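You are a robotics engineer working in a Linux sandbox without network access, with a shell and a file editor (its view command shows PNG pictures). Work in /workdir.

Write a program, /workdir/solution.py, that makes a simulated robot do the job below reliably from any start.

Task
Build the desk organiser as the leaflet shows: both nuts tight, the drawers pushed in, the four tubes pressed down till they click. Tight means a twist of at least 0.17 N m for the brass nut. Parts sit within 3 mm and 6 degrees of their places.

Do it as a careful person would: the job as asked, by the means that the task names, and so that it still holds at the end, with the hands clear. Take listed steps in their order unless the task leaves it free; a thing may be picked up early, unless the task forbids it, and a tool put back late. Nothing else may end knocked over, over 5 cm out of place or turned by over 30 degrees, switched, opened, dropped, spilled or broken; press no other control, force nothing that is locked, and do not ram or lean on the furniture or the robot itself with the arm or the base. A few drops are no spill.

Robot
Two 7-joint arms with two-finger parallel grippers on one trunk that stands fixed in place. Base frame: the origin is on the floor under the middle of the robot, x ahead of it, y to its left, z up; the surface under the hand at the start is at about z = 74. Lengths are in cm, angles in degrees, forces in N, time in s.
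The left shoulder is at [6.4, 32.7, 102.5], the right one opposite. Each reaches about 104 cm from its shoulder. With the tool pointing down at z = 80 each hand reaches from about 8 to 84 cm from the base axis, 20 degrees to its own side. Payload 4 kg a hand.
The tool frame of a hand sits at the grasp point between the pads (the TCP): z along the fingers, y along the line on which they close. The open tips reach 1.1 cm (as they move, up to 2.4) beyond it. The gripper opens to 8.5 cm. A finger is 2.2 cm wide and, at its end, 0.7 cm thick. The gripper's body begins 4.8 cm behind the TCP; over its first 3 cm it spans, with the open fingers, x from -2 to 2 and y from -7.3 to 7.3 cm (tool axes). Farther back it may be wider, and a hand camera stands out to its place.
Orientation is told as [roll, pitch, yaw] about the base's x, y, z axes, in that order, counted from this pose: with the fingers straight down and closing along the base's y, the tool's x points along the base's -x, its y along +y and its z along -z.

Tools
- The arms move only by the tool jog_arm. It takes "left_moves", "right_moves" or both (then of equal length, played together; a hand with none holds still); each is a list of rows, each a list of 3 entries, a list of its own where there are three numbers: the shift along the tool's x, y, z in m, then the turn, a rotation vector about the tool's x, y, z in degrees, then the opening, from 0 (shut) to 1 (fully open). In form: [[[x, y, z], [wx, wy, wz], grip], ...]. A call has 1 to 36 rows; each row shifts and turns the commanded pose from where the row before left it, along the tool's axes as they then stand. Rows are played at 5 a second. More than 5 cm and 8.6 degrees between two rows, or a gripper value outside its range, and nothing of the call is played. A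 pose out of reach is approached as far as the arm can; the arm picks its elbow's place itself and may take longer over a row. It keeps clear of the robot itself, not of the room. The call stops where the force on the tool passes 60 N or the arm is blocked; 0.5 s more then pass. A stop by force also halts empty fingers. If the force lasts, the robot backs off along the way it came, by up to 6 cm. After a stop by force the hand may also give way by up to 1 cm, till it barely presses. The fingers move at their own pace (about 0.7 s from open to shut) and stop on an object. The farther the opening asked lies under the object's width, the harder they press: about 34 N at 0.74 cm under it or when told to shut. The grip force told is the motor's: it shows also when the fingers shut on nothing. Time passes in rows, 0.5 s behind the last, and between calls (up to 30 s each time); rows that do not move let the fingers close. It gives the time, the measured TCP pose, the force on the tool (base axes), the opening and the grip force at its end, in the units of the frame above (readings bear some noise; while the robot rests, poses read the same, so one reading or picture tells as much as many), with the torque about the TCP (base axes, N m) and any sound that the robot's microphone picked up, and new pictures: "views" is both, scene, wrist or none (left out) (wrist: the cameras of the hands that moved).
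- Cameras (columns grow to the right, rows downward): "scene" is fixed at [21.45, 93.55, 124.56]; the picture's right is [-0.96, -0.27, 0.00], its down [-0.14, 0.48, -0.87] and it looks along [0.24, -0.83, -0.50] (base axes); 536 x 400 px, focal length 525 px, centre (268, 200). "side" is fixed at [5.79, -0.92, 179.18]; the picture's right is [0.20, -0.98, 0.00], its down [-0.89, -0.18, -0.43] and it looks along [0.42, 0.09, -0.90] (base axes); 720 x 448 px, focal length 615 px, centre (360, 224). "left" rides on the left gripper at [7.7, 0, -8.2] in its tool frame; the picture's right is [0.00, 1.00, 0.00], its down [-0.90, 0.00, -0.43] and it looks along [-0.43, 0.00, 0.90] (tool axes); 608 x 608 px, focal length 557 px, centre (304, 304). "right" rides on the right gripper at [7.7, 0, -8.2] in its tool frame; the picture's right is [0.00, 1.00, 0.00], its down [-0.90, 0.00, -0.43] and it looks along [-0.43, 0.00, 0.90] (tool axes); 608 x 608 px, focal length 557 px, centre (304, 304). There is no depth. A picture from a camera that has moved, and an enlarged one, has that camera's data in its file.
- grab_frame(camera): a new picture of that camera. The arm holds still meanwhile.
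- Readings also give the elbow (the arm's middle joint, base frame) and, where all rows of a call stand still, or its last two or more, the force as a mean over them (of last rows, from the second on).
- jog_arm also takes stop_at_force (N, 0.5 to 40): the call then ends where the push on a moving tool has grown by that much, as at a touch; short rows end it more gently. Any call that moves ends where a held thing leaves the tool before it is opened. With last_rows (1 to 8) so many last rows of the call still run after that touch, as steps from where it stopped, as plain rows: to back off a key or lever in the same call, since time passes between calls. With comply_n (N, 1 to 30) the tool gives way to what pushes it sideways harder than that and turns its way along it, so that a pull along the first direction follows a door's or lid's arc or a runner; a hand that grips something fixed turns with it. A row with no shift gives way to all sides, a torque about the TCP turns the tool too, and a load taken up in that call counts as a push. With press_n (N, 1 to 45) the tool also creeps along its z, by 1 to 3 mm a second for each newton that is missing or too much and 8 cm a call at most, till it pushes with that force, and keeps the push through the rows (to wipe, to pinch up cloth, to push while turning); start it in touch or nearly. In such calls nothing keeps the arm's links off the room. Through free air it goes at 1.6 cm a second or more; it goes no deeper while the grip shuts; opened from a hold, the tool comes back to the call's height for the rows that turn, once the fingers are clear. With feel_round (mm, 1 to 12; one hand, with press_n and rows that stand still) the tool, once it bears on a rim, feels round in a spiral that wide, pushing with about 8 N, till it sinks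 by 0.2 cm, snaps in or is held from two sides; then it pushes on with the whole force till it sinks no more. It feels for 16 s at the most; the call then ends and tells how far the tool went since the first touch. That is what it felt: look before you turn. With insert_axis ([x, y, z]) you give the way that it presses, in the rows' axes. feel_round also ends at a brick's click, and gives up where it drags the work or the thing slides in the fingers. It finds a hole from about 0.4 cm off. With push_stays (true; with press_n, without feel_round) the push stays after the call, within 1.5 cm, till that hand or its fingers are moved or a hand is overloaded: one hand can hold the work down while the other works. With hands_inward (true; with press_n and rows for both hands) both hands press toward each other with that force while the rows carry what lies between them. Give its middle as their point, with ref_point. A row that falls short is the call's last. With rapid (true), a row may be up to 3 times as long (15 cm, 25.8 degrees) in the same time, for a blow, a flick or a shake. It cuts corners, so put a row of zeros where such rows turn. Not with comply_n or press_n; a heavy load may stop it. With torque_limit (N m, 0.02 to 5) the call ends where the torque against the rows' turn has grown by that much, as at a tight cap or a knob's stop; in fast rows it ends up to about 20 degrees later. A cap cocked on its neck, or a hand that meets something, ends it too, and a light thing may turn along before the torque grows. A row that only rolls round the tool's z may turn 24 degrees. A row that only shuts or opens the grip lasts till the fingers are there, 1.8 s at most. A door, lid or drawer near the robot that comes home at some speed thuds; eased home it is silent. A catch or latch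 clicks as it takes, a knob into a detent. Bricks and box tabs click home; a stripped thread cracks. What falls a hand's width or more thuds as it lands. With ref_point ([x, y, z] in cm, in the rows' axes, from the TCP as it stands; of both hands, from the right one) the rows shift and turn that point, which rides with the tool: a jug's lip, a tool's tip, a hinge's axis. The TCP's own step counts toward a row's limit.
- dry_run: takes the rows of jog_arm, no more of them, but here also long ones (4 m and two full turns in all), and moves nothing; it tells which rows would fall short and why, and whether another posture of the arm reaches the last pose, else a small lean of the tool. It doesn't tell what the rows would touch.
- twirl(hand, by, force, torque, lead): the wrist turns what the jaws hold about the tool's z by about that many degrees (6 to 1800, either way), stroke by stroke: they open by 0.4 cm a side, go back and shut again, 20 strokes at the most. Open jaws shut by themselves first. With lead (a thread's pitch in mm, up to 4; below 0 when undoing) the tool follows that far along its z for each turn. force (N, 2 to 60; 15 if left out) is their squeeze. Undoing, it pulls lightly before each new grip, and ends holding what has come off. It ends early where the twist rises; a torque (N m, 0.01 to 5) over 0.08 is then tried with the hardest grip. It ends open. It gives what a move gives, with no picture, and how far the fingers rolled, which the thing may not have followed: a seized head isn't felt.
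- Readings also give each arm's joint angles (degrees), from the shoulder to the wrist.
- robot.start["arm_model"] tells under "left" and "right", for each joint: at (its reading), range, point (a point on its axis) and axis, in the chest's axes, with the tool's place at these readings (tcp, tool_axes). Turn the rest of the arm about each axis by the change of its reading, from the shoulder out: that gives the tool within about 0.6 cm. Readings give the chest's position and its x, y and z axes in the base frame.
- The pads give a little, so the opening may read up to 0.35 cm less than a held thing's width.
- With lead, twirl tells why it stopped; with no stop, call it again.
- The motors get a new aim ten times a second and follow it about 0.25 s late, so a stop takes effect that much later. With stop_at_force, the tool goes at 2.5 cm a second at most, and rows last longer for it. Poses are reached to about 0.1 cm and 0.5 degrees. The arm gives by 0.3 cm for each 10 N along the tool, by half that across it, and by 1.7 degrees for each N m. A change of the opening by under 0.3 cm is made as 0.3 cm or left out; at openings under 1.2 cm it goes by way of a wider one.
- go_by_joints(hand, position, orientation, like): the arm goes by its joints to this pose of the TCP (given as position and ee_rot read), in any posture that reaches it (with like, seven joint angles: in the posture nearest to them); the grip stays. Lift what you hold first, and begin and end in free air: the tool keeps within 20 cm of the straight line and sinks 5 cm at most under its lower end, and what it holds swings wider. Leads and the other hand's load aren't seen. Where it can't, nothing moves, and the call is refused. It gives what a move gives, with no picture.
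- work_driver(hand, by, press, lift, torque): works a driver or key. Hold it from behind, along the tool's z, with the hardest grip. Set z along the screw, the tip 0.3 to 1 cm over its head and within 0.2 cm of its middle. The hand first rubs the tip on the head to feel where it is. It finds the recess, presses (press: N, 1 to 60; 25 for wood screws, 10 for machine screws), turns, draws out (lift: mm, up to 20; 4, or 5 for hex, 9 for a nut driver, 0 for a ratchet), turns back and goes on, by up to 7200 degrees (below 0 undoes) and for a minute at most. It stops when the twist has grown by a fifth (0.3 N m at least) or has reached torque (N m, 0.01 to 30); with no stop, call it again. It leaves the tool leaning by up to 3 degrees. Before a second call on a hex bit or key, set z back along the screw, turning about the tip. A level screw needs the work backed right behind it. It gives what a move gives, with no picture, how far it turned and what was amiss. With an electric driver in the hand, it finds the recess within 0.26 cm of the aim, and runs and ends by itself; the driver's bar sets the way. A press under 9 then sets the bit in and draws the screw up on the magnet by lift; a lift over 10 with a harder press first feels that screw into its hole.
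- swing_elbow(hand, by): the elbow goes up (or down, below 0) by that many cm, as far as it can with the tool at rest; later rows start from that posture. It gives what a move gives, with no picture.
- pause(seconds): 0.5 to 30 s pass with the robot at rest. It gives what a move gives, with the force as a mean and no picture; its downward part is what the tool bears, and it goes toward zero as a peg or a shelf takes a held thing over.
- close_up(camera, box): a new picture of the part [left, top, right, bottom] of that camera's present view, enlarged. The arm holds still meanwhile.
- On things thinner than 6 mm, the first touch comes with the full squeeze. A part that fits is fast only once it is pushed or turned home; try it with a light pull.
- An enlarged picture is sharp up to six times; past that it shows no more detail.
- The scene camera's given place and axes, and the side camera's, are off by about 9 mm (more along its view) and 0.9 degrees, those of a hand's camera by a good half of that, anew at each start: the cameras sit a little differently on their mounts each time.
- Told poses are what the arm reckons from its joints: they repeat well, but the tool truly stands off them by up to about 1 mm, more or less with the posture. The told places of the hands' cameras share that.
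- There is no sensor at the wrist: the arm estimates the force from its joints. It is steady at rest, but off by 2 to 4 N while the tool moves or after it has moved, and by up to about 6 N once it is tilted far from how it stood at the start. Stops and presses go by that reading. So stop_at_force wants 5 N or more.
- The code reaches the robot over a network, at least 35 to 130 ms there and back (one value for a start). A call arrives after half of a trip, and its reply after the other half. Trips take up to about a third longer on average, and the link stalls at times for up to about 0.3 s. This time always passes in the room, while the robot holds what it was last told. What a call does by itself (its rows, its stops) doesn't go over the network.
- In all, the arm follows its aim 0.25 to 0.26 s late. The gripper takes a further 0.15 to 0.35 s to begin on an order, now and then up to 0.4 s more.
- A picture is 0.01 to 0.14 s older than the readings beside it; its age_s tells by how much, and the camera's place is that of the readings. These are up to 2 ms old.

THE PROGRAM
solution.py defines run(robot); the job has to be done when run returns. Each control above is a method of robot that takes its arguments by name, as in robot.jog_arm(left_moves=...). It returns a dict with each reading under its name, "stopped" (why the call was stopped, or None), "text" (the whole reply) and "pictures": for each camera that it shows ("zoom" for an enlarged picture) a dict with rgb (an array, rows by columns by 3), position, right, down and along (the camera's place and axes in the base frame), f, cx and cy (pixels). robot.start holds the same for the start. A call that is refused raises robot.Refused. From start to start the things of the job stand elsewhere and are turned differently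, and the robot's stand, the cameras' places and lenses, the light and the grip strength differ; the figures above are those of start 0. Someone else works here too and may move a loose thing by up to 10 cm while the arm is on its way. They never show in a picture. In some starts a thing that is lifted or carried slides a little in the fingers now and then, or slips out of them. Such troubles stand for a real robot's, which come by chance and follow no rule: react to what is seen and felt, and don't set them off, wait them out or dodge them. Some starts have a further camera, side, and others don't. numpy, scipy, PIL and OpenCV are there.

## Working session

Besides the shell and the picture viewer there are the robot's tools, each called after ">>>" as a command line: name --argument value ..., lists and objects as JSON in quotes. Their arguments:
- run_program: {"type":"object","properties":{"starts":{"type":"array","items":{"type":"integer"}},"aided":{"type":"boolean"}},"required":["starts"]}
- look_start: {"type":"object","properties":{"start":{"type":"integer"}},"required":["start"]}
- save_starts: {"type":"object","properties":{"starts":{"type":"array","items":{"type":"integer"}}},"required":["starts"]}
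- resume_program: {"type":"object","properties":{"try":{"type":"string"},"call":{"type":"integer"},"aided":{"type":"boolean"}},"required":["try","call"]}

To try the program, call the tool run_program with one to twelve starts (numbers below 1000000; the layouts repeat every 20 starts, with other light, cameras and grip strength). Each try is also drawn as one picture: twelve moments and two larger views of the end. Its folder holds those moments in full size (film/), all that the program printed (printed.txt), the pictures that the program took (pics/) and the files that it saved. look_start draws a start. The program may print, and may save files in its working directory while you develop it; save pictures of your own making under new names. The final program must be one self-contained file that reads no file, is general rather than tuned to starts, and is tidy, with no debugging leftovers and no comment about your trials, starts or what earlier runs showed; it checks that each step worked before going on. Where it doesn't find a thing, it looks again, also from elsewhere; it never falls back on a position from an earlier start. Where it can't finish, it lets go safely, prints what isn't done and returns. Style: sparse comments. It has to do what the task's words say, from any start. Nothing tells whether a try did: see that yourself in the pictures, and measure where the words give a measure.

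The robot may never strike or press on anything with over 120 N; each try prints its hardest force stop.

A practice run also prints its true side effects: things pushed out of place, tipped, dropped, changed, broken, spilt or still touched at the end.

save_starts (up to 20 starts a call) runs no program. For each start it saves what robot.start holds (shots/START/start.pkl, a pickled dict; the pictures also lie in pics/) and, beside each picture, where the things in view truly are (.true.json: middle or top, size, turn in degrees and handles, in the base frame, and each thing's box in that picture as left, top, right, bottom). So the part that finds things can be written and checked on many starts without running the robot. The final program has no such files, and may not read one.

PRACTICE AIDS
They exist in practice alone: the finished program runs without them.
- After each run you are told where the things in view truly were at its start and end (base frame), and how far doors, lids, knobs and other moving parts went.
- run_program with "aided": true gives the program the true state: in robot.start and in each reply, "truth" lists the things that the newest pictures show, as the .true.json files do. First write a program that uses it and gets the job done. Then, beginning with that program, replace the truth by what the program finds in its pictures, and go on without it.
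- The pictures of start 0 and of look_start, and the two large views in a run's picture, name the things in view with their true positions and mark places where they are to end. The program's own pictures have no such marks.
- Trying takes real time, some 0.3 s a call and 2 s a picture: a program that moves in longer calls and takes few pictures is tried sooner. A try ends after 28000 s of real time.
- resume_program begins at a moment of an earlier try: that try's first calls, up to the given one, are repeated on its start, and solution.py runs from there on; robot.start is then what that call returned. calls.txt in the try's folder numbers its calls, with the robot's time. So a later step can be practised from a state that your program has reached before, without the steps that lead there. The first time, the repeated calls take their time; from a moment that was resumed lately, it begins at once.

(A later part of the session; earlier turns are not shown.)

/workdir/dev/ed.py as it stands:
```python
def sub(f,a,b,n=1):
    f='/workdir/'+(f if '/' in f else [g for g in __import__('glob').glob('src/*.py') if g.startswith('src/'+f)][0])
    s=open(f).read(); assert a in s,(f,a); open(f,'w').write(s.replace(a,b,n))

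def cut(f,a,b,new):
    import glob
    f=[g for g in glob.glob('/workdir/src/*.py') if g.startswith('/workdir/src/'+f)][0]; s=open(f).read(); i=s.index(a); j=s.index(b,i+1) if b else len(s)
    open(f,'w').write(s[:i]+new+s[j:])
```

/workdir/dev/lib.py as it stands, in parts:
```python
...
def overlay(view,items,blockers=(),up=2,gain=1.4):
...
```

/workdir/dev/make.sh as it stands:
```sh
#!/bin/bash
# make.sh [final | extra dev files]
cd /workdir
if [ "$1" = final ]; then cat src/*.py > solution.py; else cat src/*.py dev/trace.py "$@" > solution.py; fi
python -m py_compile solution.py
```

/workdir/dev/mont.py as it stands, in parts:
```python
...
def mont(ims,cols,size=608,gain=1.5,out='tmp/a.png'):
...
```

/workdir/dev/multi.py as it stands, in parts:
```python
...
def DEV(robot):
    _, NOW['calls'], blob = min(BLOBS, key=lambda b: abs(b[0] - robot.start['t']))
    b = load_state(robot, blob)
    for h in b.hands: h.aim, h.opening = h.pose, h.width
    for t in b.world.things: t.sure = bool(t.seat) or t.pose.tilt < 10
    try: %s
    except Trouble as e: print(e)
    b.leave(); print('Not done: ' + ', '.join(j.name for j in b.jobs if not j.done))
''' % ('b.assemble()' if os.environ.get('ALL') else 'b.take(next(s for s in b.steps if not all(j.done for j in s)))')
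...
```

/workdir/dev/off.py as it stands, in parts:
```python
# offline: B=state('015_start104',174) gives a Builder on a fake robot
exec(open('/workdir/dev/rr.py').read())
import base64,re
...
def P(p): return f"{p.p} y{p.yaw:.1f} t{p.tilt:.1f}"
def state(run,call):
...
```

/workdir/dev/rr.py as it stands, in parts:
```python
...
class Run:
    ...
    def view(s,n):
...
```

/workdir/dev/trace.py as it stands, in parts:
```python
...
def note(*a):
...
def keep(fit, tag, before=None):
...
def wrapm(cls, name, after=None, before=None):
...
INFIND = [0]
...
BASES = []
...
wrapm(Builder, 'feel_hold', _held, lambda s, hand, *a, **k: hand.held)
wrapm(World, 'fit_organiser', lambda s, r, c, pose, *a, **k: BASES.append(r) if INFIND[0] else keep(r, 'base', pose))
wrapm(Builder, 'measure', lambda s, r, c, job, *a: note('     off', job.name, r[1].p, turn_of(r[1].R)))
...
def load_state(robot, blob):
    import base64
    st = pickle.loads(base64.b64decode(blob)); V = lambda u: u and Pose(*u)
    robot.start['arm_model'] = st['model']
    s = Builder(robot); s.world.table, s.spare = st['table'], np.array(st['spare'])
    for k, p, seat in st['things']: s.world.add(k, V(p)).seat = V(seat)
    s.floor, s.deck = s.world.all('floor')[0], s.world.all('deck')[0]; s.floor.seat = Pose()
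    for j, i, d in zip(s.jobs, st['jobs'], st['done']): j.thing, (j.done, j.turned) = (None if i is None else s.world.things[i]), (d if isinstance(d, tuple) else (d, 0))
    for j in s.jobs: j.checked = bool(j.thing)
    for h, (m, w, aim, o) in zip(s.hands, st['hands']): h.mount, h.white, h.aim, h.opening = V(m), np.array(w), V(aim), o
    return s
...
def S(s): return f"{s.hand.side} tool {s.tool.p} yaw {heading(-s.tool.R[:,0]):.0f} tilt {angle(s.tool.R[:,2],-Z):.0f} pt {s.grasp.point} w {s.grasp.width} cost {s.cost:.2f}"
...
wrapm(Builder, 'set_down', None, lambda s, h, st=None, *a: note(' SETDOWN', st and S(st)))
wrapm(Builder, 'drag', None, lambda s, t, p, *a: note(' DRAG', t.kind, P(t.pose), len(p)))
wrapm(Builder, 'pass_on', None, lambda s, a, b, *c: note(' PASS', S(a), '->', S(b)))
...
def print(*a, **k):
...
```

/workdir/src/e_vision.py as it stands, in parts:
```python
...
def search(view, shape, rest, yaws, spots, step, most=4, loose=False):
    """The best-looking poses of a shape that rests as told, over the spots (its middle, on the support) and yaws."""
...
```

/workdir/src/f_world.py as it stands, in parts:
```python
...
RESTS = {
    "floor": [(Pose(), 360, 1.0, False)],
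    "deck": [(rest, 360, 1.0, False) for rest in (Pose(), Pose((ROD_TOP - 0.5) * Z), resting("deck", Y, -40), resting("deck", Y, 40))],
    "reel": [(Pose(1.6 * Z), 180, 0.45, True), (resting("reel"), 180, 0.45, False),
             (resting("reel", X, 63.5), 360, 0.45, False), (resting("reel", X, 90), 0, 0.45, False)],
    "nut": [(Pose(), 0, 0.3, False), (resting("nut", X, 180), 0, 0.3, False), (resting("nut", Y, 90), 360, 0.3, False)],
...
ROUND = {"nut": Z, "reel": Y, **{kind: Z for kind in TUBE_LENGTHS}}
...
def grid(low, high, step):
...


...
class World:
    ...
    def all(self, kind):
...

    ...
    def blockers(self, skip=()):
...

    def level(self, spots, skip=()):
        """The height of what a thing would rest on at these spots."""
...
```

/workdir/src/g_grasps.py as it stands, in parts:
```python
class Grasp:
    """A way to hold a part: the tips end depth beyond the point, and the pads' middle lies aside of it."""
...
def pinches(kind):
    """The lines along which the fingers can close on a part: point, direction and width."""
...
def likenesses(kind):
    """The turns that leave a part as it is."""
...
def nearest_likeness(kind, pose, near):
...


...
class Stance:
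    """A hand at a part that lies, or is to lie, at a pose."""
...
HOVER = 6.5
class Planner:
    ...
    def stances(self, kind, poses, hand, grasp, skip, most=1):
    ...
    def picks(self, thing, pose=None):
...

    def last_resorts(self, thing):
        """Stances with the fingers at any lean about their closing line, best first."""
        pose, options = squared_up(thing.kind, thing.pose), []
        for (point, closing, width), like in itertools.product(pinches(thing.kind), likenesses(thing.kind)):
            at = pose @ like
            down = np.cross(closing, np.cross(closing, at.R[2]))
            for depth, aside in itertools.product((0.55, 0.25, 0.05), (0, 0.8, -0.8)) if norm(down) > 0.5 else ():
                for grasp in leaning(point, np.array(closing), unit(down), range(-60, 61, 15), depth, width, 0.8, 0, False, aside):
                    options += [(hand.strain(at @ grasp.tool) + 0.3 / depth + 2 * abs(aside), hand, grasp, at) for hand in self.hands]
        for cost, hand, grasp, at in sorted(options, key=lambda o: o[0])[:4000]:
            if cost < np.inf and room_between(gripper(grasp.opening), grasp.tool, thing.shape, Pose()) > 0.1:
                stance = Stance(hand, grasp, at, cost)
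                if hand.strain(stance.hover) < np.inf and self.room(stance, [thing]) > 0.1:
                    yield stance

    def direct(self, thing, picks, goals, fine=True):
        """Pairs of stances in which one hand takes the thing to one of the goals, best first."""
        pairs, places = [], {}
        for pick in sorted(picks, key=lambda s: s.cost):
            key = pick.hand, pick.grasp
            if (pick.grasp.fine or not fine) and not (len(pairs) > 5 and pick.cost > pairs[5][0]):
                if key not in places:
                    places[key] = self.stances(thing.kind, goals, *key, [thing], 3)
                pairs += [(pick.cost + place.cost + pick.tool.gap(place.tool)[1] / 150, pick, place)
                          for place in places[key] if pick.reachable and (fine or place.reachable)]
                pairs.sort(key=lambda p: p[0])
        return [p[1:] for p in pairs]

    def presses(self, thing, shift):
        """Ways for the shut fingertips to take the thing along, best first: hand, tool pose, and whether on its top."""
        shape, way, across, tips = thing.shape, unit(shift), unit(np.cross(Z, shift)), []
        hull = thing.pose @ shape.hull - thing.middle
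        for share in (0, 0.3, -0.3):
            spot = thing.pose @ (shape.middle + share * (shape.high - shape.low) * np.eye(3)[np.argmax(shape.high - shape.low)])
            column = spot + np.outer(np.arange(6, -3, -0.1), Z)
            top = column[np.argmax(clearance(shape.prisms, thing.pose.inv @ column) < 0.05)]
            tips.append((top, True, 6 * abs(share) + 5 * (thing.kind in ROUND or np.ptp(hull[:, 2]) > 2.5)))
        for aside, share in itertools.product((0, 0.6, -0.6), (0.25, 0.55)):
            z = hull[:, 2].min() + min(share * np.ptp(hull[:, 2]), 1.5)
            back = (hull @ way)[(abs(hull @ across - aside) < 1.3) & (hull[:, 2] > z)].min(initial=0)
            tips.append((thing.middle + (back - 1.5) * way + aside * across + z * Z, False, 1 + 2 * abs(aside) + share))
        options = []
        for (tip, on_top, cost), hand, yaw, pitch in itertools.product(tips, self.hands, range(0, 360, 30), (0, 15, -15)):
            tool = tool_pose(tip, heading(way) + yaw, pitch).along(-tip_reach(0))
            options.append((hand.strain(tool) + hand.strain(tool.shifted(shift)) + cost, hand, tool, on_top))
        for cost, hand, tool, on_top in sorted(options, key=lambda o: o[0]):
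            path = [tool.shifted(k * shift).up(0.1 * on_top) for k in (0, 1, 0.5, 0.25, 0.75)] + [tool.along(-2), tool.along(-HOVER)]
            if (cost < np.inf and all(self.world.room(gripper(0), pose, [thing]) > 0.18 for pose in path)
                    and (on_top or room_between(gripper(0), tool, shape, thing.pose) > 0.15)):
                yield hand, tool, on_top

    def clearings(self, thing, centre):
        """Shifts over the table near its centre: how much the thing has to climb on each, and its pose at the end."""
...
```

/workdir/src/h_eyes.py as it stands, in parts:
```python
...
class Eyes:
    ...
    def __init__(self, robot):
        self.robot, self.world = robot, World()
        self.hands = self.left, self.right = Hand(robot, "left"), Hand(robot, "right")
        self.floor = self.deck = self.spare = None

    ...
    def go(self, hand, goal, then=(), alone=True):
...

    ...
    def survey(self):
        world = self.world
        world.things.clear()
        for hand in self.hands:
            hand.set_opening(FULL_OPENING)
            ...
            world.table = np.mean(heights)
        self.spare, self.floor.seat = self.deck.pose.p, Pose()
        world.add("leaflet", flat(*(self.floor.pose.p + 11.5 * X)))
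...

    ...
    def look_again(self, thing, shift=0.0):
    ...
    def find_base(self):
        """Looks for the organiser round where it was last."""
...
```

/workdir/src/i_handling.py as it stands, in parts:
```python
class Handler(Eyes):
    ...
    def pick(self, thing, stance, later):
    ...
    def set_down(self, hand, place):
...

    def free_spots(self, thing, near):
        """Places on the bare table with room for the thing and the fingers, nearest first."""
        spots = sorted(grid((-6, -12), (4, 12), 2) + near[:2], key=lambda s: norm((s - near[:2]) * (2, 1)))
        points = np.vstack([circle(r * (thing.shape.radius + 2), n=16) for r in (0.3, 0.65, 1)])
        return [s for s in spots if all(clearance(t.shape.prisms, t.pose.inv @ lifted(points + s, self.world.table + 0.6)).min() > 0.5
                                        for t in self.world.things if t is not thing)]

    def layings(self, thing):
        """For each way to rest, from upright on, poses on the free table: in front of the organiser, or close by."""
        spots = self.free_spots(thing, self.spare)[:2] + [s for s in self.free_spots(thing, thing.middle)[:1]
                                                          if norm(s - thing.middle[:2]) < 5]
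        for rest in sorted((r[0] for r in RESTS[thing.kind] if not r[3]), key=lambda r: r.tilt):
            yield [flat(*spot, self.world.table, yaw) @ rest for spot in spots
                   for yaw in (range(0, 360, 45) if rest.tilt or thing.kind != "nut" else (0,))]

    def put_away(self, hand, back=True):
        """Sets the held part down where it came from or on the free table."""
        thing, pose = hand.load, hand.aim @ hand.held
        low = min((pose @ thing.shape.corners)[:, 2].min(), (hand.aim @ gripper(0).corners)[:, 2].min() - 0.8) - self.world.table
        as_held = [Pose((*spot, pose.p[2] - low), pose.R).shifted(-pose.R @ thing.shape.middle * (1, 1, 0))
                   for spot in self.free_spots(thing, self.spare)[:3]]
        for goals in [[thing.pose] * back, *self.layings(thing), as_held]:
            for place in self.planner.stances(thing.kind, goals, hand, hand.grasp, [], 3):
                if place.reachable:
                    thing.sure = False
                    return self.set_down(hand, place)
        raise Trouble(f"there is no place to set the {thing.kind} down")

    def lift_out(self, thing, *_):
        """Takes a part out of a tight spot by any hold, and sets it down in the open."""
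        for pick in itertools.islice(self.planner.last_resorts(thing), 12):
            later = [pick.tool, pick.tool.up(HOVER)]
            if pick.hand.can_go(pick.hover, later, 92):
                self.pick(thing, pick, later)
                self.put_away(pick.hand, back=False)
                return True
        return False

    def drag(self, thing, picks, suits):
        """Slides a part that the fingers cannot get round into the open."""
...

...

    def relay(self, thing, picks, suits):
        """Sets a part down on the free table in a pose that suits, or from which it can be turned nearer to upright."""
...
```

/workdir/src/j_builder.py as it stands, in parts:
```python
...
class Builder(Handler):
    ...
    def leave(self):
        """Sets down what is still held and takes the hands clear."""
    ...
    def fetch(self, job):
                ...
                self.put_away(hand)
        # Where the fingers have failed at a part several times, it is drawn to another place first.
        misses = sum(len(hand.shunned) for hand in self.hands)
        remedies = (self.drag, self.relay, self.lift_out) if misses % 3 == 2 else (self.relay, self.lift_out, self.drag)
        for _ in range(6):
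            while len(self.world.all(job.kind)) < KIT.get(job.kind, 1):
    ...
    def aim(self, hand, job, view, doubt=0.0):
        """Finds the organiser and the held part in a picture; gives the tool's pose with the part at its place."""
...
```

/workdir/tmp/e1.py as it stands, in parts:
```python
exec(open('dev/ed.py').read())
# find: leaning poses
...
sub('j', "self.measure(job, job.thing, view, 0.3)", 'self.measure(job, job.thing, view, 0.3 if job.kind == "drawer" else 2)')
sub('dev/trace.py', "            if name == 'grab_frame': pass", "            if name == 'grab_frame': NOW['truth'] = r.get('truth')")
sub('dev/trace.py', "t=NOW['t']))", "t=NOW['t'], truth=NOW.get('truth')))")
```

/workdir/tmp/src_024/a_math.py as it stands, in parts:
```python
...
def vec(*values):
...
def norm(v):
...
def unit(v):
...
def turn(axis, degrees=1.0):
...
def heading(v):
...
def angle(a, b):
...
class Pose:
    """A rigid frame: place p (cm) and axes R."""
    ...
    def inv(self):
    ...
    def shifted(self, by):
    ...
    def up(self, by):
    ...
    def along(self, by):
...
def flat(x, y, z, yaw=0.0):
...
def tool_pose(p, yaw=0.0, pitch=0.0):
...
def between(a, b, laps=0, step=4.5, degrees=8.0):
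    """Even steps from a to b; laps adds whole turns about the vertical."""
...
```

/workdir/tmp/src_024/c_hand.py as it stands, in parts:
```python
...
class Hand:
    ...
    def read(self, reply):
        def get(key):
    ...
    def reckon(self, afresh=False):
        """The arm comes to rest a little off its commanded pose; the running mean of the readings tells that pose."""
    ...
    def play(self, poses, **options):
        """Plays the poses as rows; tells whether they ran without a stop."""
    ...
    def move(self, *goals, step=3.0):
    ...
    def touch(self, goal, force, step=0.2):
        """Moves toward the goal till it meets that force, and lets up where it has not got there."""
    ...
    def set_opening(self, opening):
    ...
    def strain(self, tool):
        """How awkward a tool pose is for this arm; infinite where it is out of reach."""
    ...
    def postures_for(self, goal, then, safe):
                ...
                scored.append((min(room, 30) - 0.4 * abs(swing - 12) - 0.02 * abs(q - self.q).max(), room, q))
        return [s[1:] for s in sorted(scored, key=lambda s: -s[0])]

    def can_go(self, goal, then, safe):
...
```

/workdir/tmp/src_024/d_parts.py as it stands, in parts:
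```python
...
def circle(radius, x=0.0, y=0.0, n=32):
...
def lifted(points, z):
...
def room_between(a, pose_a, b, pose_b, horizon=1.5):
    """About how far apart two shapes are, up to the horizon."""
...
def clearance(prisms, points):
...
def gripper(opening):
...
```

>>> resume_program --try "runs/024_start1002" --call 102 --aided true

```text
start 1002: the program ran to its end; ended at 529 s after 158 calls; force stops 0; side effects: none; picture: runs/025_start1002/film.png
truly, at the start (base frame, cm): organiser floor middle [65.6, 1.0, 77.6], turned -90.0 degrees; handled deck middle [50.0, 1.0, 77.9], turned -90.0 degrees; side wall middle [66.3, 37.2, 77.4], turned -87.0 degrees; side wall middle [66.5, 32.7, 77.4], turned -87.0 degrees; side wall middle [66.8, 28.3, 77.4], turned -87.0 degrees; little drawer middle [55.2, -22.9, 77.2], turned -86.0 degrees; little drawer middle [52.4, -38.3, 77.2], turned 106.0 degrees; forked cheek middle [54.8, 36.7, 77.1], turned -87.0 degrees; forked cheek middle [55.1, 32.2, 77.1], turned -87.0 degrees; tape reel middle [54.5, 23.1, 76.9], turned -87.0 degrees; note divider middle [67.1, 21.8, 78.6], turned -87.0 degrees; brass nut middle [48.8, 37.0, 76.0], turned 84.0 degrees; brass nut middle [47.7, 29.3, 76.0], turned 93.0 degrees; pencil tube middle [70.4, -30.8, 79.4], turned 94.0 degrees; pencil tube middle [69.7, -19.6, 79.4], turned 94.0 degrees; pencil tube middle [70.1, -25.2, 77.9], turned 94.0 degrees
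truly, at the end (base frame, cm): organiser floor middle [65.6, 1.0, 77.6], turned -90.0 degrees; handled deck middle [50.0, 1.0, 77.9], turned -90.0 degrees; side wall middle [66.4, 11.0, 77.4], turned -90.0 degrees; side wall middle [66.5, 1.0, 77.4], turned -90.0 degrees; side wall middle [66.5, -9.0, 77.4], turned -90.0 degrees; little drawer middle [55.2, -22.9, 77.2], turned -86.0 degrees; little drawer middle [52.4, -38.3, 77.2], turned 106.0 degrees; forked cheek middle [54.8, 36.7, 77.1], turned -87.0 degrees; forked cheek middle [55.1, 32.2, 77.1], turned -87.0 degrees; tape reel middle [54.5, 23.1, 76.9], turned -87.0 degrees; note divider middle [67.1, 21.8, 78.6], turned -87.0 degrees; brass nut middle [48.8, 37.0, 76.0], turned 84.0 degrees; brass nut middle [47.7, 29.3, 76.0], turned 93.0 degrees; pencil tube middle [70.4, -30.8, 79.4], turned 94.0 degrees; pencil tube middle [69.7, -19.6, 79.4], turned 94.0 degrees; pencil tube middle [70.1, -25.2, 77.9], turned 94.0 degrees
Not done: deck, left nut, right nut, left drawer,
```

>>> resume_program --try "runs/024_start1006" --call 351 --aided true

```text
start 1006: the program ran to its end; ended at 1697 s after 267 calls; force stops 0; side effects: none; picture: runs/026_start1006/film.png
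truly, at the start (base frame, cm): organiser floor middle [51.4, -8.5, 77.6], turned -97.0 degrees; handled deck middle [34.9, -7.5, 77.9], turned -90.0 degrees; side wall middle [51.5, 28.0, 77.4], turned -90.0 degrees; side wall middle [51.5, 23.5, 77.4], turned -90.0 degrees; side wall middle [51.5, 19.0, 77.4], turned -90.0 degrees; little drawer middle [42.2, -31.8, 77.2], turned 100.0 degrees; little drawer middle [37.2, -47.6, 77.2], turned 19.0 degrees; forked cheek middle [40.0, 28.0, 77.1], turned -90.0 degrees; forked cheek middle [40.0, 23.5, 77.1], turned -90.0 degrees; tape reel middle [39.0, 14.5, 76.9], turned -90.0 degrees; note divider middle [51.5, 12.5, 78.6], turned -90.0 degrees; brass nut middle [35.1, 30.1, 76.0], turned 9.0 degrees; brass nut middle [50.4, 32.2, 75.3], turned -179.0 degrees; pencil tube middle [54.0, -40.3, 79.4], turned 90.0 degrees; pencil tube middle [54.0, -29.1, 79.4], turned 90.0 degrees; pencil tube middle [52.7, -52.8, 75.5], turned 89.0 degrees
truly, at the end (base frame, cm): organiser floor middle [50.9, -8.2, 77.6], turned -97.0 degrees; handled deck middle [51.8, -8.2, 83.4], turned -97.0 degrees; side wall middle [53.0, 1.7, 77.4], turned -97.0 degrees; side wall middle [51.8, -8.3, 77.4], turned -97.0 degrees; side wall middle [50.5, -18.2, 77.4], turned -97.0 degrees; little drawer middle [42.2, -31.8, 77.2], turned 100.0 degrees; little drawer middle [37.2, -47.6, 77.2], turned 19.0 degrees; forked cheek middle [40.0, 28.0, 77.1], turned -90.0 degrees; forked cheek middle [40.0, 23.5, 77.1], turned -90.0 degrees; tape reel middle [39.0, 14.5, 76.9], turned -90.0 degrees; note divider middle [51.5, 12.5, 78.6], turned -90.0 degrees; brass nut middle [53.7, 6.7, 74.7], turned -159.0 degrees; brass nut middle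 [55.3, 3.3, 81.2], turned -66.0 degrees; pencil tube middle [54.0, -40.3, 79.4], turned 90.0 degrees; pencil tube middle [54.0, -29.1, 79.4], turned 90.0 degrees; pencil tube middle [52.7, -52.8, 75.5], turned 89.0 degrees
Not done: right nut, left drawer, right drawer, gr
```

>>> resume_program --try "runs/022_start132" --call 376 --aided true

```text
start 132: the program ran to its end; ended at 1277 s after 146 calls; force stops 0; side effects: og wall2 is still touched; picture: runs/027_start132/film.png
truly, at the start (base frame, cm): organiser floor middle [60.6, 11.0, 77.6], turned -90.0 degrees; handled deck middle [45.0, 11.0, 77.9], turned -90.0 degrees; side wall middle [63.6, 48.3, 77.4], turned -88.0 degrees; side wall middle [63.8, 43.8, 77.4], turned -88.0 degrees; side wall middle [64.0, 39.3, 77.4], turned -88.0 degrees; little drawer middle [49.3, -11.4, 77.2], turned -90.0 degrees; little drawer middle [47.2, -25.5, 77.2], turned 20.0 degrees; forked cheek middle [52.1, 47.9, 77.1], turned -88.0 degrees; forked cheek middle [52.3, 43.4, 77.1], turned -88.0 degrees; tape reel middle [51.6, 34.4, 76.9], turned -88.0 degrees; note divider middle [64.2, 32.8, 78.6], turned -88.0 degrees; brass nut middle [44.7, 46.6, 76.0], turned 92.0 degrees; brass nut middle [53.5, 39.4, 76.0], turned 89.0 degrees; pencil tube middle [64.0, -20.3, 79.4], turned 90.0 degrees; pencil tube middle [64.0, -9.1, 79.4], turned 90.0 degrees; pencil tube middle [60.4, -33.8, 75.5], turned 156.0 degrees
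truly, at the end (base frame, cm): organiser floor middle [60.7, 11.0, 77.6], turned -90.0 degrees; handled deck middle [45.0, 11.0, 77.9], turned -90.0 degrees; side wall middle [61.5, 11.0, 77.4], turned -90.0 degrees; side wall middle [61.5, 1.0, 77.4], turned -90.0 degrees; side wall middle [64.5, 25.5, 94.7], turned -91.0 degrees; little drawer middle [49.3, -11.4, 77.2], turned -90.0 degrees; little drawer middle [47.2, -25.5, 77.2], turned 20.0 degrees; forked cheek middle [52.2, 47.9, 77.1], turned -88.0 degrees; forked cheek middle [52.3, 43.4, 77.1], turned -88.0 degrees; tape reel middle [51.6, 34.4, 76.9], turned -88.0 degrees; note divider middle [64.2, 32.8, 78.6], turned -88.0 degrees; brass nut middle [44.7, 46.6, 76.0], turned 92.0 degrees; brass nut middle [53.5, 39.4, 76.0], turned 89.0 degrees; pencil tube middle [64.0, -20.3, 79.4], turned 90.0 degrees; pencil tube middle [64.0, -9.1, 79.4], turned 90.0 degrees; pencil tube middle [60.4, -33.8, 75.5], turned 156.0 degrees
<run_path>.Trouble: clearing the hands: given up
```

>>> resume_program --try "runs/024_start1009" --call 208 --aided true

```text
start 1009: the program ran to its end; ended at 1402 s after 322 calls; force stops 0; side effects: none; picture: runs/028_start1009/film.png
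truly, at the start (base frame, cm): organiser floor middle [45.7, 1.0, 77.6], turned -90.0 degrees; handled deck middle [31.5, 1.0, 77.9], turned -89.0 degrees; side wall middle [47.0, 37.3, 77.4], turned -89.0 degrees; side wall middle [47.1, 32.8, 77.4], turned -89.0 degrees; side wall middle [47.2, 28.3, 77.4], turned -89.0 degrees; little drawer middle [35.1, -20.9, 77.2], turned -89.0 degrees; little drawer middle [39.7, -33.2, 77.2], turned 85.0 degrees; forked cheek middle [35.5, 37.1, 77.1], turned -89.0 degrees; forked cheek middle [35.6, 32.6, 77.1], turned -89.0 degrees; tape reel middle [34.8, 23.5, 76.9], turned -89.0 degrees; note divider middle [47.4, 21.9, 78.6], turned -89.0 degrees; brass nut middle [32.7, 28.2, 76.0], turned 103.0 degrees; brass nut middle [28.7, 34.7, 76.0], turned -115.0 degrees; pencil tube middle [50.0, -29.5, 79.4], turned 91.0 degrees; pencil tube middle [49.8, -18.3, 79.4], turned 91.0 degrees; pencil tube middle [34.3, -43.6, 75.5], turned 126.0 degrees
truly, at the end (base frame, cm): organiser floor middle [45.7, 1.0, 77.6], turned -90.0 degrees; handled deck middle [56.8, 0.3, 80.5], turned -90.0 degrees; side wall middle [46.6, 11.0, 77.4], turned -90.0 degrees; side wall middle [46.5, 1.0, 77.4], turned -90.0 degrees; side wall middle [46.5, -9.0, 77.4], turned -90.0 degrees; little drawer middle [35.1, -20.9, 77.2], turned -89.0 degrees; little drawer middle [39.7, -33.2, 77.2], turned 85.0 degrees; forked cheek middle [35.5, 37.1, 77.1], turned -89.0 degrees; forked cheek middle [35.6, 32.6, 77.1], turned -89.0 degrees; tape reel middle [34.8, 23.5, 76.9], turned -89.0 degrees; note divider middle [47.4, 21.9, 78.6], turned -89.0 degrees; brass nut middle [32.7, 28.2, 76.0], turned 103.0 degrees; brass nut middle [28.7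, 34.7, 76.0], turned -115.0 degrees; pencil tube middle [50.0, -29.5, 79.4], turned 91.0 degrees; pencil tube middle [49.8, -18.3, 79.4], turned 91.0 degrees; pencil tube middle [34.3, -43.6, 75.5], turned 126.0 degrees
Not done: deck, left nut, right nut, left drawer,
```

```bash
cd /workdir && for r in 025 026 027 028; do python dev/sm.py $r -n 7 | cut -c1-750 | head -4; done
```

```text
# 025_start1002 Not done: deck, left nut, right nut, left dr END 529s cpu46
   [c103] right wall: pick(r y27 t33 c2.54) !!c122 there is no place to set the wall down | setdown(r y27 t33 c2.55) pick(r y28 t33 c2.54) <7 find wall s0.57 c0.90 n90> !!c152 there is no place to set the wall down | setdown(r y27 t33 c3.23) <8 SLID wall s0.99 c0.10 n81> pick(l y-50 t17 c10.08) J PASS place(r y0 t20 c2.47) J
   [c217] middle wall: pick(l y3 t0 c0.00) place(l y0 t0 c0.34) wig0.15
# 026_start1006 Not done: right nut, left drawer, right draw END 1697s cpu1181
   [c352] right nut: DRAG nut [53.17 5.72 75.29] y-16.5 t91.3 0 J <4 base organ s0.52 c0.88 n825> <5 base organ s0.54 c0.88 n841> J J DRAG nut [52.22 5.84 75.24] y167.8 t90.2 0 J <13 base organ s0.54 c0.87 n811> <14 base organ s0.54 c0.88 n841> J DRAG nut [51.22 5.63 75.19] y1.7 t90.2 0 <19 base organ s0.60 c0.98 n824> <20 base organ s0.54 c0.88 n806> DRAG nut [52.05 5.5 75.17] y175.7 t89.9 0 <26 base organ s0.64 c0.98 n829> <27 base organ s0.54 c0.88 n841> DRAG nut [52.92 5.37 75.57] y-23.4 t106.9 0 <34 base organ s0.53 c0.88 n840> <35 base organ s0.53 c0.87 n819> DRAG nut [53.88 5.08 75.31] y-5.5 t89.7 0 <42 base organ s0.52 c0.88 n841> !!c601 no way to hold the right nut was found |
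   [c601] right nut: DRAG nut [53.72 6.64 75.44] y0.1 t178.6 0 !!c601 no way to hold the right nut was found |
   [c617] right nut: DRAG nut [53.57 6.87 73.89] y-0.0 t0.1 0 !!c617 no way to hold the right nut was found |
# 027_start132  END 1277s cpu74
   [c434] left wall: J DRAG wall [64.54 23.57 75.85] y-177.8 t109.0 0 <14 base organ s0.33 c0.94 n955> <15 base organ s0.38 c0.83 n980> pick(l y92 t15 c8.31) !!c485 there is no place to set the wall down | !!c488 there is no place to set the wall down | !!c491 there is no place to set the wall down | !!c494 there is no place to set the wall down | !!c497 there is no place to set the wall down | !!c500 there is no place to set the wall down | !!c503 there is no place to set the wall down | line 2578, in run line 2597, in DEV line 2128, in leave line 2117, in persist <run_path>.Trouble: clearing the hands: given up
# 028_start1009 Not done: deck, left nut, right nut, left dr END 1402s cpu406
   [c208] deck: pick(l y1 t0 c0.00) <0 refit deck s0.01 c0.02 n532> <1 find deck s0.39 c0.90 n778> !!c244 the deck is not where it was | pick(l y-0 t0 c0.55) !!c256 there is no place to set the deck down | setdown(l y-0 t0 c0.00) pick(l y-0 t0 c0.55) !!c294 there is no place to set the deck down | setdown(l y-0 t0 c0.00) pick(l y-0 t0 c0.55) !!c332 there is no place to set the deck down | setdown(l y-0 t0 c0.00) pick(l y-0 t0 c0.55) !!c370 there is no place to set the deck down | setdown(l y-0 t0 c0.00) pick(l y-0 t0 c0.55) !!c408 there is no place to set the deck down | setdown(l y-0 t0 c0.00) pick(l y-0 t0 c0.55) !!c446 there is no place to set the deck down |
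```

```bash
cd /workdir && python - <<'E'
exec(open('dev/ed.py').read())
cut('g','    def last_resorts(self, thing):','    def direct(','''    def last_resorts(self, thing):
        """Stances with the fingers at any lean about their closing line, bred for room; best first."""
        rng, kind = np.random.default_rng(0), thing.kind
        holds = list(itertools.product(self.hands, (1, -1), pinches(kind), likenesses(kind)))

        def rated(hold, lean, depth, aside, spin, least):
            hand, way, (point, closing, width), like = hold
            at, depth, aside = thing.pose @ like @ Pose(R=turn(ROUND.get(kind, 0 * Z), spin)), np.clip(depth, 0.05, 0.7), np.clip(aside, -0.85, 0.85)
            down = turn(closing, lean) @ unit(np.cross(closing, np.cross(closing, at.R[2])))
            grasp = Grasp(point, way * np.array(closing), down, depth, width, 0.8, 0, False, aside)
            stance = Stance(hand, grasp, at, hand.strain(at @ grasp.tool) + 0.3 / depth + 2 * abs(aside))
            room = -9 if stance.cost + hand.strain(stance.hover) == np.inf else min(
                room_between(gripper(grasp.opening), grasp.tool, thing.shape, Pose()), self.room(stance, [thing], least))
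            return min(room, 0.4) - 0.02 * stance.cost, room, stance, hold, vec(lean, depth, aside, spin)

        scatter = vec(25, 0.3, 0.6, 8)
        seeds = [rated(holds[rng.integers(len(holds))], *(vec(0, 0.4, 0, 0) + scatter * rng.normal(size=4)), 0.1) for _ in range(2500)]
        found = []
        for best in sorted(seeds, key=lambda s: -s[0])[:16]:
            for share in np.geomspace(0.4, 0.08, 50):
                best = max(best, rated(best[3], *(best[4] + share * scatter * rng.normal(size=4)), 0.1), key=lambda s: s[0])
            found.append(best)
        return [stance for _, room, stance, *_ in sorted(found, key=lambda s: -s[0]) if room > 0.1]

''')
sub('g',', spin, least):',', spin):'); sub('g','self.room(stance, [thing], least))','self.room(stance, [thing]))'); sub('g','rng.normal(size=4)), 0.1) for','rng.normal(size=4))) for'); sub('g','rng.normal(size=4)), 0.1), key','rng.normal(size=4))), key')
sub('g','''range(0, 360, 30), (0, 15, -15)):
            tool = tool_pose(tip, heading(way) + yaw, pitch)''','''range(0, 360, 30), (0, 8, -8, 20, -20)):
            tool = tool_pose(tip, heading(way) + yaw, pitch)''')
cut('i','    def free_spots(self, thing, near):','    def lift_out(','''    def free_spots(self, thing, near):
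        """Level places with room for the thing and the fingers, before the organiser or on a tray, nearest first."""
        world, radius = self.world, min(thing.shape.radius, 5.5)
        spots = np.vstack([grid((-6, -12), (4, 12), 2) + self.spare[:2]]
                          + [(t.pose @ lifted(grid((-12, -8), (12, 8), 2), 0))[:, :2] for t in world.all("board")])
        rings = np.vstack([circle(r, n=16) for r in (0.3 * radius, 0.65 * radius, 0.9 * radius, radius + 1.5)])
        for spot in sorted(spots, key=lambda s: norm((s - near[:2]) * (2, 1))):
            levels = world.level(rings[:48] + spot, [thing])
            points = lifted(rings + spot, levels[0] + 0.6)
            if np.ptp(levels) < 0.1 and not any(clearance(t.shape.prisms, t.pose.inv @ points).min() < 0.5
                                                for t in world.things if t is not thing):
                yield vec(*spot, levels[0])

    def layings(self, thing):
        """For each way to rest, from upright on, free poses: before the organiser, or close by."""
        spots = list(itertools.islice(self.free_spots(thing, self.spare), 2))
        spots += [s for s in itertools.islice(self.free_spots(thing, thing.middle), 1) if norm((s - thing.middle)[:2]) < 5]
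        for rest in sorted((r[0] for r in RESTS[thing.kind] if not r[3]), key=lambda r: r.tilt):
            rest = rest.shifted(-(rest @ thing.shape.middle) * (1, 1, 0))
            poses = [flat(*spot, yaw) @ rest for spot in spots
                     for yaw in (range(0, 360, 45) if rest.tilt or thing.kind != "nut" else (0,))]
            if thing.kind != "deck" or not (rest.tilt or rest.p[2]):
                yield [p for p in poses if self.world.room(thing.shape, p.up(0.5), [thing]) > 0.4]

    def put_away(self, hand):
        """Sets the held part down on a free place, or else where it came from."""
        thing, pose = hand.load, hand.aim @ hand.held
        low = min((pose @ thing.shape.corners)[:, 2].min(), (hand.aim @ gripper(0).corners)[:, 2].min() - 0.8)
        as_held = [pose.shifted(spot - vec(*(pose @ thing.shape.middle)[:2], low))
                   for spot in itertools.islice(self.free_spots(thing, self.spare), 0, 40, 4)]
        back = Stance(hand, hand.grasp, nearest_likeness(thing.kind, thing.pose, pose), 0)
        places = (place for goals in [*self.layings(thing), as_held]
                  for place in self.planner.stances(thing.kind, goals, hand, hand.grasp, [], 3) if place.reachable)
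        thing.sure = False
        self.set_down(hand, next(places, back))

''')
sub('i','itertools.islice(self.planner.last_resorts(thing), 12):','self.planner.last_resorts(thing):')
sub('i','self.put_away(pick.hand, back=False)','self.put_away(pick.hand)')
E
cat > tmp/t.py <<'E'
exec(open('dev/off.py').read())
import os
def last(run): return max(int(re.search(r'state_(\d+)',f)[1]) for f in glob.glob(f'runs/{run}*/state_*'))
for run,call,k in (('024_start1002',103,'wall'),('024_start1006',352,'nut'),('026',601,'nut'),('026',617,'nut'),('024_start1012',851,'cheek'),('022_start132',377,'wall')):
    B=state(run,call) if run!='026' else state('026_start1006',call)
    for th in B.world.all(k):
        if not th.seat and (th.pose.tilt>10 or k=='nut'):
            t=time.time(); r=B.planner.last_resorts(th); print(k,P(th.pose),f'{time.time()-t:.0f}s',len(r),[[np.round(p.p) for p in l[:1]] for l in B.layings(th)])
            for s in r[:1]: print('   ',S(s),round(B.planner.room(s,[th]),2))
E
python tmp/t.py
```

```text
wall [71.24  9.82 76.85] y39.7 t103.9 11s 16 [[array([50., -3., 75.])]]
    right tool [70.84  6.38 78.57] yaw 30 tilt 23 pt [-2.8  0.   2.1] w 5.8 cost 2.72 0.39
nut [53.18  5.71 75.17] y177.8 t90.8 19s 8 [[array([35., -7., 74.])], [array([34., -7., 75.])], [array([35., -7., 75.])]]
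    left tool [53.89  6.91 77.22] yaw -91 tilt 23 pt [0.  0.  0.9] w 2.45 cost 3.37 0.21
nut [53.72  6.64 75.44] y0.1 t178.6 14s 0 [[array([35., -7., 74.])], [array([34., -7., 75.])], [array([35., -7., 75.])]]
nut [53.57  6.87 73.89] y-0.0 t0.1 15s 0 [[array([35., -7., 74.])], [array([34., -7., 75.])], [array([35., -7., 75.])]]
cheek [53.   46.91 76.15] y2.0 t25.0 7s 0 [[array([45., 13., 74.])]]
wall [46.19 -1.97 75.12] y130.7 t88.5 17s 15 [[array([45.,  7., 75.])]]
    left tool [48.79 -1.82 76.52] yaw -51 tilt 41 pt [-2.8  0.   2.1] w 5.8 cost 5.98 0.37
wall [64.54 23.44 75.21] y-177.9 t98.4 9s 0 [[array([45., 19., 75.])]]
```

```bash
cd /workdir && cat > tmp/t.py <<'E'
exec(open('dev/off.py').read().replace("exec(open('/workdir/dev/rr.py').read())","exec(open('/workdir/dev/rr.py').read())"))
src=open('src/g_grasps.py').read().replace("key=lambda s: -s[0]) if room > 0.1]","key=lambda s: -s[0])]"); exec(src)
for call in (601,617):
    B=state('026_start1006',call); W=B.world
    th=[t for t in W.all('nut') if not t.seat][0]
    b=W.all('board'); print([P(x.pose) for x in b],P(B.floor.pose),B.floor.pose.inv@th.middle,b[0].pose.inv@th.middle)
    for s in B.planner.last_resorts(th)[:3]:
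        print(S(s),[(t.kind,round(r,2)) for t in W.things if t is not th and (r:=room_between(gripper(s.grasp.opening),s.tool,t.shape,t.pose))<0.4])
R=Run('026_start1006'); n=len(R.t['views']); vs=[i for i,v in enumerate(R.t['views']) if v['call']<=601][-3:]
B=state('026_start1006',601)
mont([(i,overlay(R.view(i),[(t.shape,t.pose) for t in B.world.things if t.kind in('nut','board','floor')],B.world.blockers(),up=1,gain=1)) for i in vs],3,600,1.3)
E
python tmp/t.py
```

```text
['[44.01 19.36 73.99] y-0.0 t0.0', '[ 44.06 -37.44  73.99] y-0.0 t0.0'] [51.81 -8.21 74.  ] y-7.4 t0.0 [-0.02 14.99  0.73] [  9.73 -12.71   0.75]
right tool [53.7   6.81 76.55] yaw 89 tilt 10 pt [0.  0.  0.9] w 2.45 cost 1.92 [('floor', -0.06), ('board', -0.05), ('divider', 0.07), ('deck', -0.04)]
right tool [53.7   6.72 76.71] yaw -96 tilt 9 pt [0.  0.  0.9] w 2.45 cost 3.04 [('floor', 0.06), ('board', -0.07), ('divider', 0.23), ('deck', -0.07)]
left tool [53.69  6.62 76.64] yaw 82 tilt 11 pt [0.  0.  0.9] w 2.45 cost 2.56 [('floor', -0.09), ('board', -0.07), ('divider', -0.01), ('deck', -0.03)]
['[44.02 19.37 73.99] y-0.1 t0.0', '[ 44.08 -37.32  73.99] y-0.0 t0.0'] [51.81 -8.21 74.  ] y-7.4 t0.0 [-0.21 15.18  0.59] [  9.56 -12.49   0.6 ]
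right tool [53.54  6.66 76.7 ] yaw 84 tilt 11 pt [0.  0.  0.9] w 2.45 cost 2.32 [('floor', -0.06), ('deck', -0.05), ('board', -0.03), ('divider', 0.02)]
right tool [53.57  6.93 76.98] yaw 88 tilt 12 pt [0.  0.  0.9] w 2.45 cost 3.19 [('floor', -0.02), ('deck', -0.02), ('board', -0.05), ('divider', 0.11)]
left tool [53.56  6.9  76.78] yaw -90 tilt 11 pt [0.  0.  0.9] w 2.45 cost 2.08 [('floor', -0.06), ('deck', -0.08), ('board', -0.04), ('divider', 0.03)]
```

View /workdir/tmp/a.png

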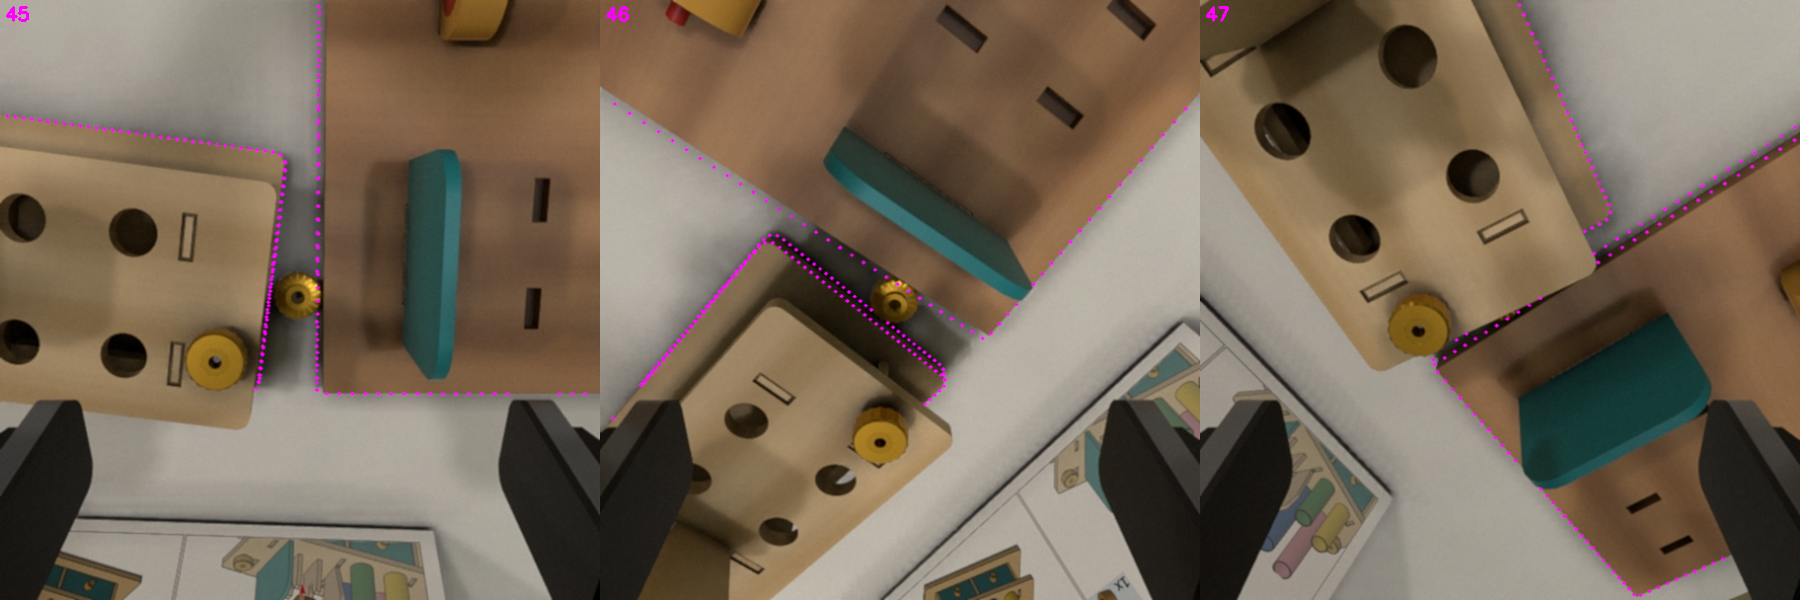

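```bash
cd /workdir && python - <<'E'
exec(open('dev/ed.py').read())
sub('g','''        for share in (0, 0.3, -0.3):
            spot''','''        for share in () if thing.seat else (0, 0.3, -0.3):
            spot''')
cut('g','        for aside, share in itertools.product((0, 0.6, -0.6)','        options = []\n        for (tip','''        for aside, share in itertools.product((0, 2, -2, 4, -4) if thing.seat else (0, 0.6, -0.6), (0.25, 0.55)):
            z = hull[:, 2].min() + share * min(np.ptp(hull[:, 2]), 1.0 if thing.seat else 2.7)
            band = (hull @ way)[(abs(hull @ across - aside) < 1.3) & (hull[:, 2] > z)]
            if len(band):
                tips.append((thing.middle + (band.min() - 1.5) * way + aside * across + z * Z, False, 1 + 2 * abs(aside) + share))
''')
cut('i','    def drag(self, thing, picks, suits):','    def relay(','''    def shove(self, thing, shift):
        """Slides a thing over the table with the shut fingertips; tells whether a hand could get at it."""
        for hand, tool, on_top in itertools.islice(self.planner.presses(thing, shift), 4):
            later = [tool, tool.shifted(shift), tool.shifted(shift).along(-HOVER)]
            if hand.can_go(tool.along(-HOVER), later, 92):
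                hand.set_opening(0)
                self.go(hand, tool.along(-HOVER), later)
                hand.move(tool.along(-1))
                hand.touch(tool.along(1.0 * on_top), 5)
                limits = {"press_n": 7, "stop_at_force": 18} if on_top else {"stop_at_force": 14 if thing.seat else 7}
                hand.play(between(hand.aim, hand.aim.shifted(shift), step=0.4), **limits)
                hand.reckon(afresh=True)
                hand.move(hand.aim.shifted(-0.3 * unit(shift) * (not on_top)).along(-1), hand.aim.along(-HOVER))
                self.find_base()
                return True
        return False

    def make_way(self, thing, *_):
        """Nudges the organiser away from a part that lies close beside it."""
        floor, local = self.floor, self.floor.pose.inv @ thing.middle
        away = floor.pose.R @ ((np.clip(local, floor.shape.low, floor.shape.high) - local) * (1, 1, 0))
        skip = [t for t in self.world.things if t.seat or t is thing]
        for length in (3.5, 2.7, 2.0) if 0 < norm(away) < thing.shape.radius + 2.5 else ():
            end = floor.pose.shifted((length - 0.6) * unit(away))
            if norm(end.p - self.home) < 4.2 and self.world.room(floor.shape, end.up(0.2), skip) > 0.1:
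                thing.sure = False
                return self.shove(self.deck if self.deck.seat else floor, length * unit(away))
        return False

    def drag(self, thing, picks, suits):
        """Slides a part that the fingers cannot get round into the open."""
        def cost(option):
            climb, shift, end = option
            then = self.planner.picks(thing, end)
            tried = sum(norm(place - thing.middle) < 2.5 and angle(way, shift) < 40 for place, way in self.dragged)
            return climb + tried + (len(then) < len(picks) + 3) + 0.3 * (not suits(then))

        if thing.kind == "reel" or (RESTS[thing.kind][0][3] and abs(thing.pose.R[2, 2]) > 0.97):
            return False
        for _, shift, _ in sorted(self.planner.clearings(thing, self.floor.pose.p)[:24], key=cost):
            if self.shove(thing, shift):
                self.dragged.append((thing.middle, shift))
                self.look_again(thing, shift / 2)
                return True
        return False

''')
sub('h','self.floor = self.deck = self.spare = None','self.floor = self.deck = self.home = self.spare = None')
sub('h','self.spare, self.floor.seat = self.deck.pose.p, Pose()','self.home, self.spare, self.floor.seat = self.floor.pose.p, self.deck.pose.p, Pose()')
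sub('j','''        remedies = (self.drag, self.relay, self.lift_out) if misses % 3 == 2 else (self.relay, self.lift_out, self.drag)
''','''        remedies = [self.relay, self.lift_out, self.make_way, self.drag]
        remedies = remedies[2:] + remedies[:2] if misses % 3 == 2 else remedies
''')
sub('j','is drawn to another place first','is slid to another place first')
sub('dev/trace.py',"s.floor.seat = Pose()\n","s.floor.seat = Pose(); s.home = s.floor.pose.p\n")
sub('dev/trace.py',"wrapm(Builder, 'drag', None, lambda s, t, p, *a: note(' DRAG', t.kind, P(t.pose), len(p)))","wrapm(Builder, 'shove', lambda s, r, c, t, sh: r and note(' DRAG', t.kind, np.round(c), np.round(sh[:2])), lambda s, t, sh: t.middle)\nwrapm(Builder, 'lift_out', lambda s, r, c, t, *a: note(' DRAG lift', r, np.round(c.p), round(c.tilt)), lambda s, t, *a: t.pose)")
sub('dev/trace.py',"wrapm(World, 'fit_organiser', lambda s, r, c, pose, *a, **k: BASES.append(r) if INFIND[0] else keep(r, 'base', pose))","wrapm(World, 'fit_organiser', lambda s, r, c, pose, *a, **k: BASES.append(r) if INFIND[0] else r.support > 0.7 and keep(r, 'base', pose))")
E
python - <<'E'
import re
s=open('/workdir/dev/multi.py').read()
s=s.replace("    b.leave(); print(","    b.leave(); print(")
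E
python dev/multi.py 024_start1006:352 022_start132:377 024_start1009:193:208 026_start1006:601 024_start1012:851; sed -n '/^2[0-9][0-9] /p' runs/026_start1006/calls.txt | tail -1; tail -1 runs/026_start1006/calls.txt; head -2 runs/026_start1006/calls.txt
```

```text
299 671.9 s dry_run
618 1696.8 s jog_arm
1 1.0 s jog_arm
2 1.7 s jog_arm
```

>>> resume_program --try "runs/026_start1006" --call 600 --aided true

```text
start 1006: the program ran to its end; ended at 2249 s after 175 calls; force stops 0; side effects: none; picture: runs/029_start1006/film.png
truly, at the start (base frame, cm): organiser floor middle [51.4, -8.5, 77.6], turned -97.0 degrees; handled deck middle [34.9, -7.5, 77.9], turned -90.0 degrees; side wall middle [51.5, 28.0, 77.4], turned -90.0 degrees; side wall middle [51.5, 23.5, 77.4], turned -90.0 degrees; side wall middle [51.5, 19.0, 77.4], turned -90.0 degrees; little drawer middle [42.2, -31.8, 77.2], turned 100.0 degrees; little drawer middle [37.2, -47.6, 77.2], turned 19.0 degrees; forked cheek middle [40.0, 28.0, 77.1], turned -90.0 degrees; forked cheek middle [40.0, 23.5, 77.1], turned -90.0 degrees; tape reel middle [39.0, 14.5, 76.9], turned -90.0 degrees; note divider middle [51.5, 12.5, 78.6], turned -90.0 degrees; brass nut middle [35.1, 30.1, 76.0], turned 9.0 degrees; brass nut middle [50.4, 32.2, 75.3], turned -179.0 degrees; pencil tube middle [54.0, -40.3, 79.4], turned 90.0 degrees; pencil tube middle [54.0, -29.1, 79.4], turned 90.0 degrees; pencil tube middle [52.7, -52.8, 75.5], turned 89.0 degrees
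truly, at the end (base frame, cm): organiser floor middle [50.8, -10.3, 77.6], turned -97.0 degrees; handled deck middle [51.6, -10.4, 83.4], turned -97.0 degrees; side wall middle [52.9, -0.5, 77.4], turned -97.0 degrees; side wall middle [51.6, -10.4, 77.4], turned -97.0 degrees; side wall middle [50.4, -20.3, 77.4], turned -97.0 degrees; little drawer middle [42.2, -31.8, 77.2], turned 100.0 degrees; little drawer middle [37.2, -47.6, 77.2], turned 19.0 degrees; forked cheek middle [39.6, 28.5, 77.1], turned -88.0 degrees; forked cheek middle [39.7, 24.0, 77.1], turned -88.0 degrees; tape reel middle [39.0, 15.0, 76.9], turned -88.0 degrees; note divider middle [51.5, 13.4, 78.6], turned -89.0 degrees; brass nut middle [52.1, -22.4, 81.1], turned 38.0 degrees; brass nut middle [55.1, 1.2, 81.1], turned 148.0 degrees; pencil tube middle [54.0, -40.3, 79.4], turned 90.0 degrees; pencil tube middle [54.0, -29.1, 79.4], turned 90.0 degrees; pencil tube middle [52.7, -52.8, 75.5], turned 89.0 degrees
Not done: left drawer, right drawer, green tube, y
```

>>> resume_program --try "runs/022_start132" --call 376 --aided true

```text
start 132: the program ran to its end; ended at 1285 s after 160 calls; force stops 0; side effects: none; picture: runs/030_start132/film.png
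truly, at the start (base frame, cm): organiser floor middle [60.6, 11.0, 77.6], turned -90.0 degrees; handled deck middle [45.0, 11.0, 77.9], turned -90.0 degrees; side wall middle [63.6, 48.3, 77.4], turned -88.0 degrees; side wall middle [63.8, 43.8, 77.4], turned -88.0 degrees; side wall middle [64.0, 39.3, 77.4], turned -88.0 degrees; little drawer middle [49.3, -11.4, 77.2], turned -90.0 degrees; little drawer middle [47.2, -25.5, 77.2], turned 20.0 degrees; forked cheek middle [52.1, 47.9, 77.1], turned -88.0 degrees; forked cheek middle [52.3, 43.4, 77.1], turned -88.0 degrees; tape reel middle [51.6, 34.4, 76.9], turned -88.0 degrees; note divider middle [64.2, 32.8, 78.6], turned -88.0 degrees; brass nut middle [44.7, 46.6, 76.0], turned 92.0 degrees; brass nut middle [53.5, 39.4, 76.0], turned 89.0 degrees; pencil tube middle [64.0, -20.3, 79.4], turned 90.0 degrees; pencil tube middle [64.0, -9.1, 79.4], turned 90.0 degrees; pencil tube middle [60.4, -33.8, 75.5], turned 156.0 degrees
truly, at the end (base frame, cm): organiser floor middle [60.7, 11.0, 77.6], turned -90.0 degrees; handled deck middle [45.0, 11.0, 77.9], turned -90.0 degrees; side wall middle [61.5, 11.1, 77.4], turned 90.0 degrees; side wall middle [61.5, 1.0, 77.4], turned -90.0 degrees; side wall middle [61.5, 21.1, 77.4], turned -90.0 degrees; little drawer middle [49.3, -11.4, 77.2], turned -90.0 degrees; little drawer middle [47.2, -25.5, 77.2], turned 20.0 degrees; forked cheek middle [52.2, 47.9, 77.1], turned -88.0 degrees; forked cheek middle [52.3, 43.4, 77.1], turned -88.0 degrees; tape reel middle [51.6, 34.4, 76.9], turned -88.0 degrees; note divider middle [64.2, 32.8, 78.6], turned -88.0 degrees; brass nut middle [44.7, 46.6, 76.0], turned 92.0 degrees; brass nut middle [53.5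, 39.4, 76.0], turned 89.0 degrees; pencil tube middle [64.0, -20.3, 79.4], turned 90.0 degrees; pencil tube middle [64.0, -9.1, 79.4], turned 90.0 degrees; pencil tube middle [60.4, -33.8, 75.5], turned 156.0 degrees
Not done: deck, left nut, right nut, left drawer,
```

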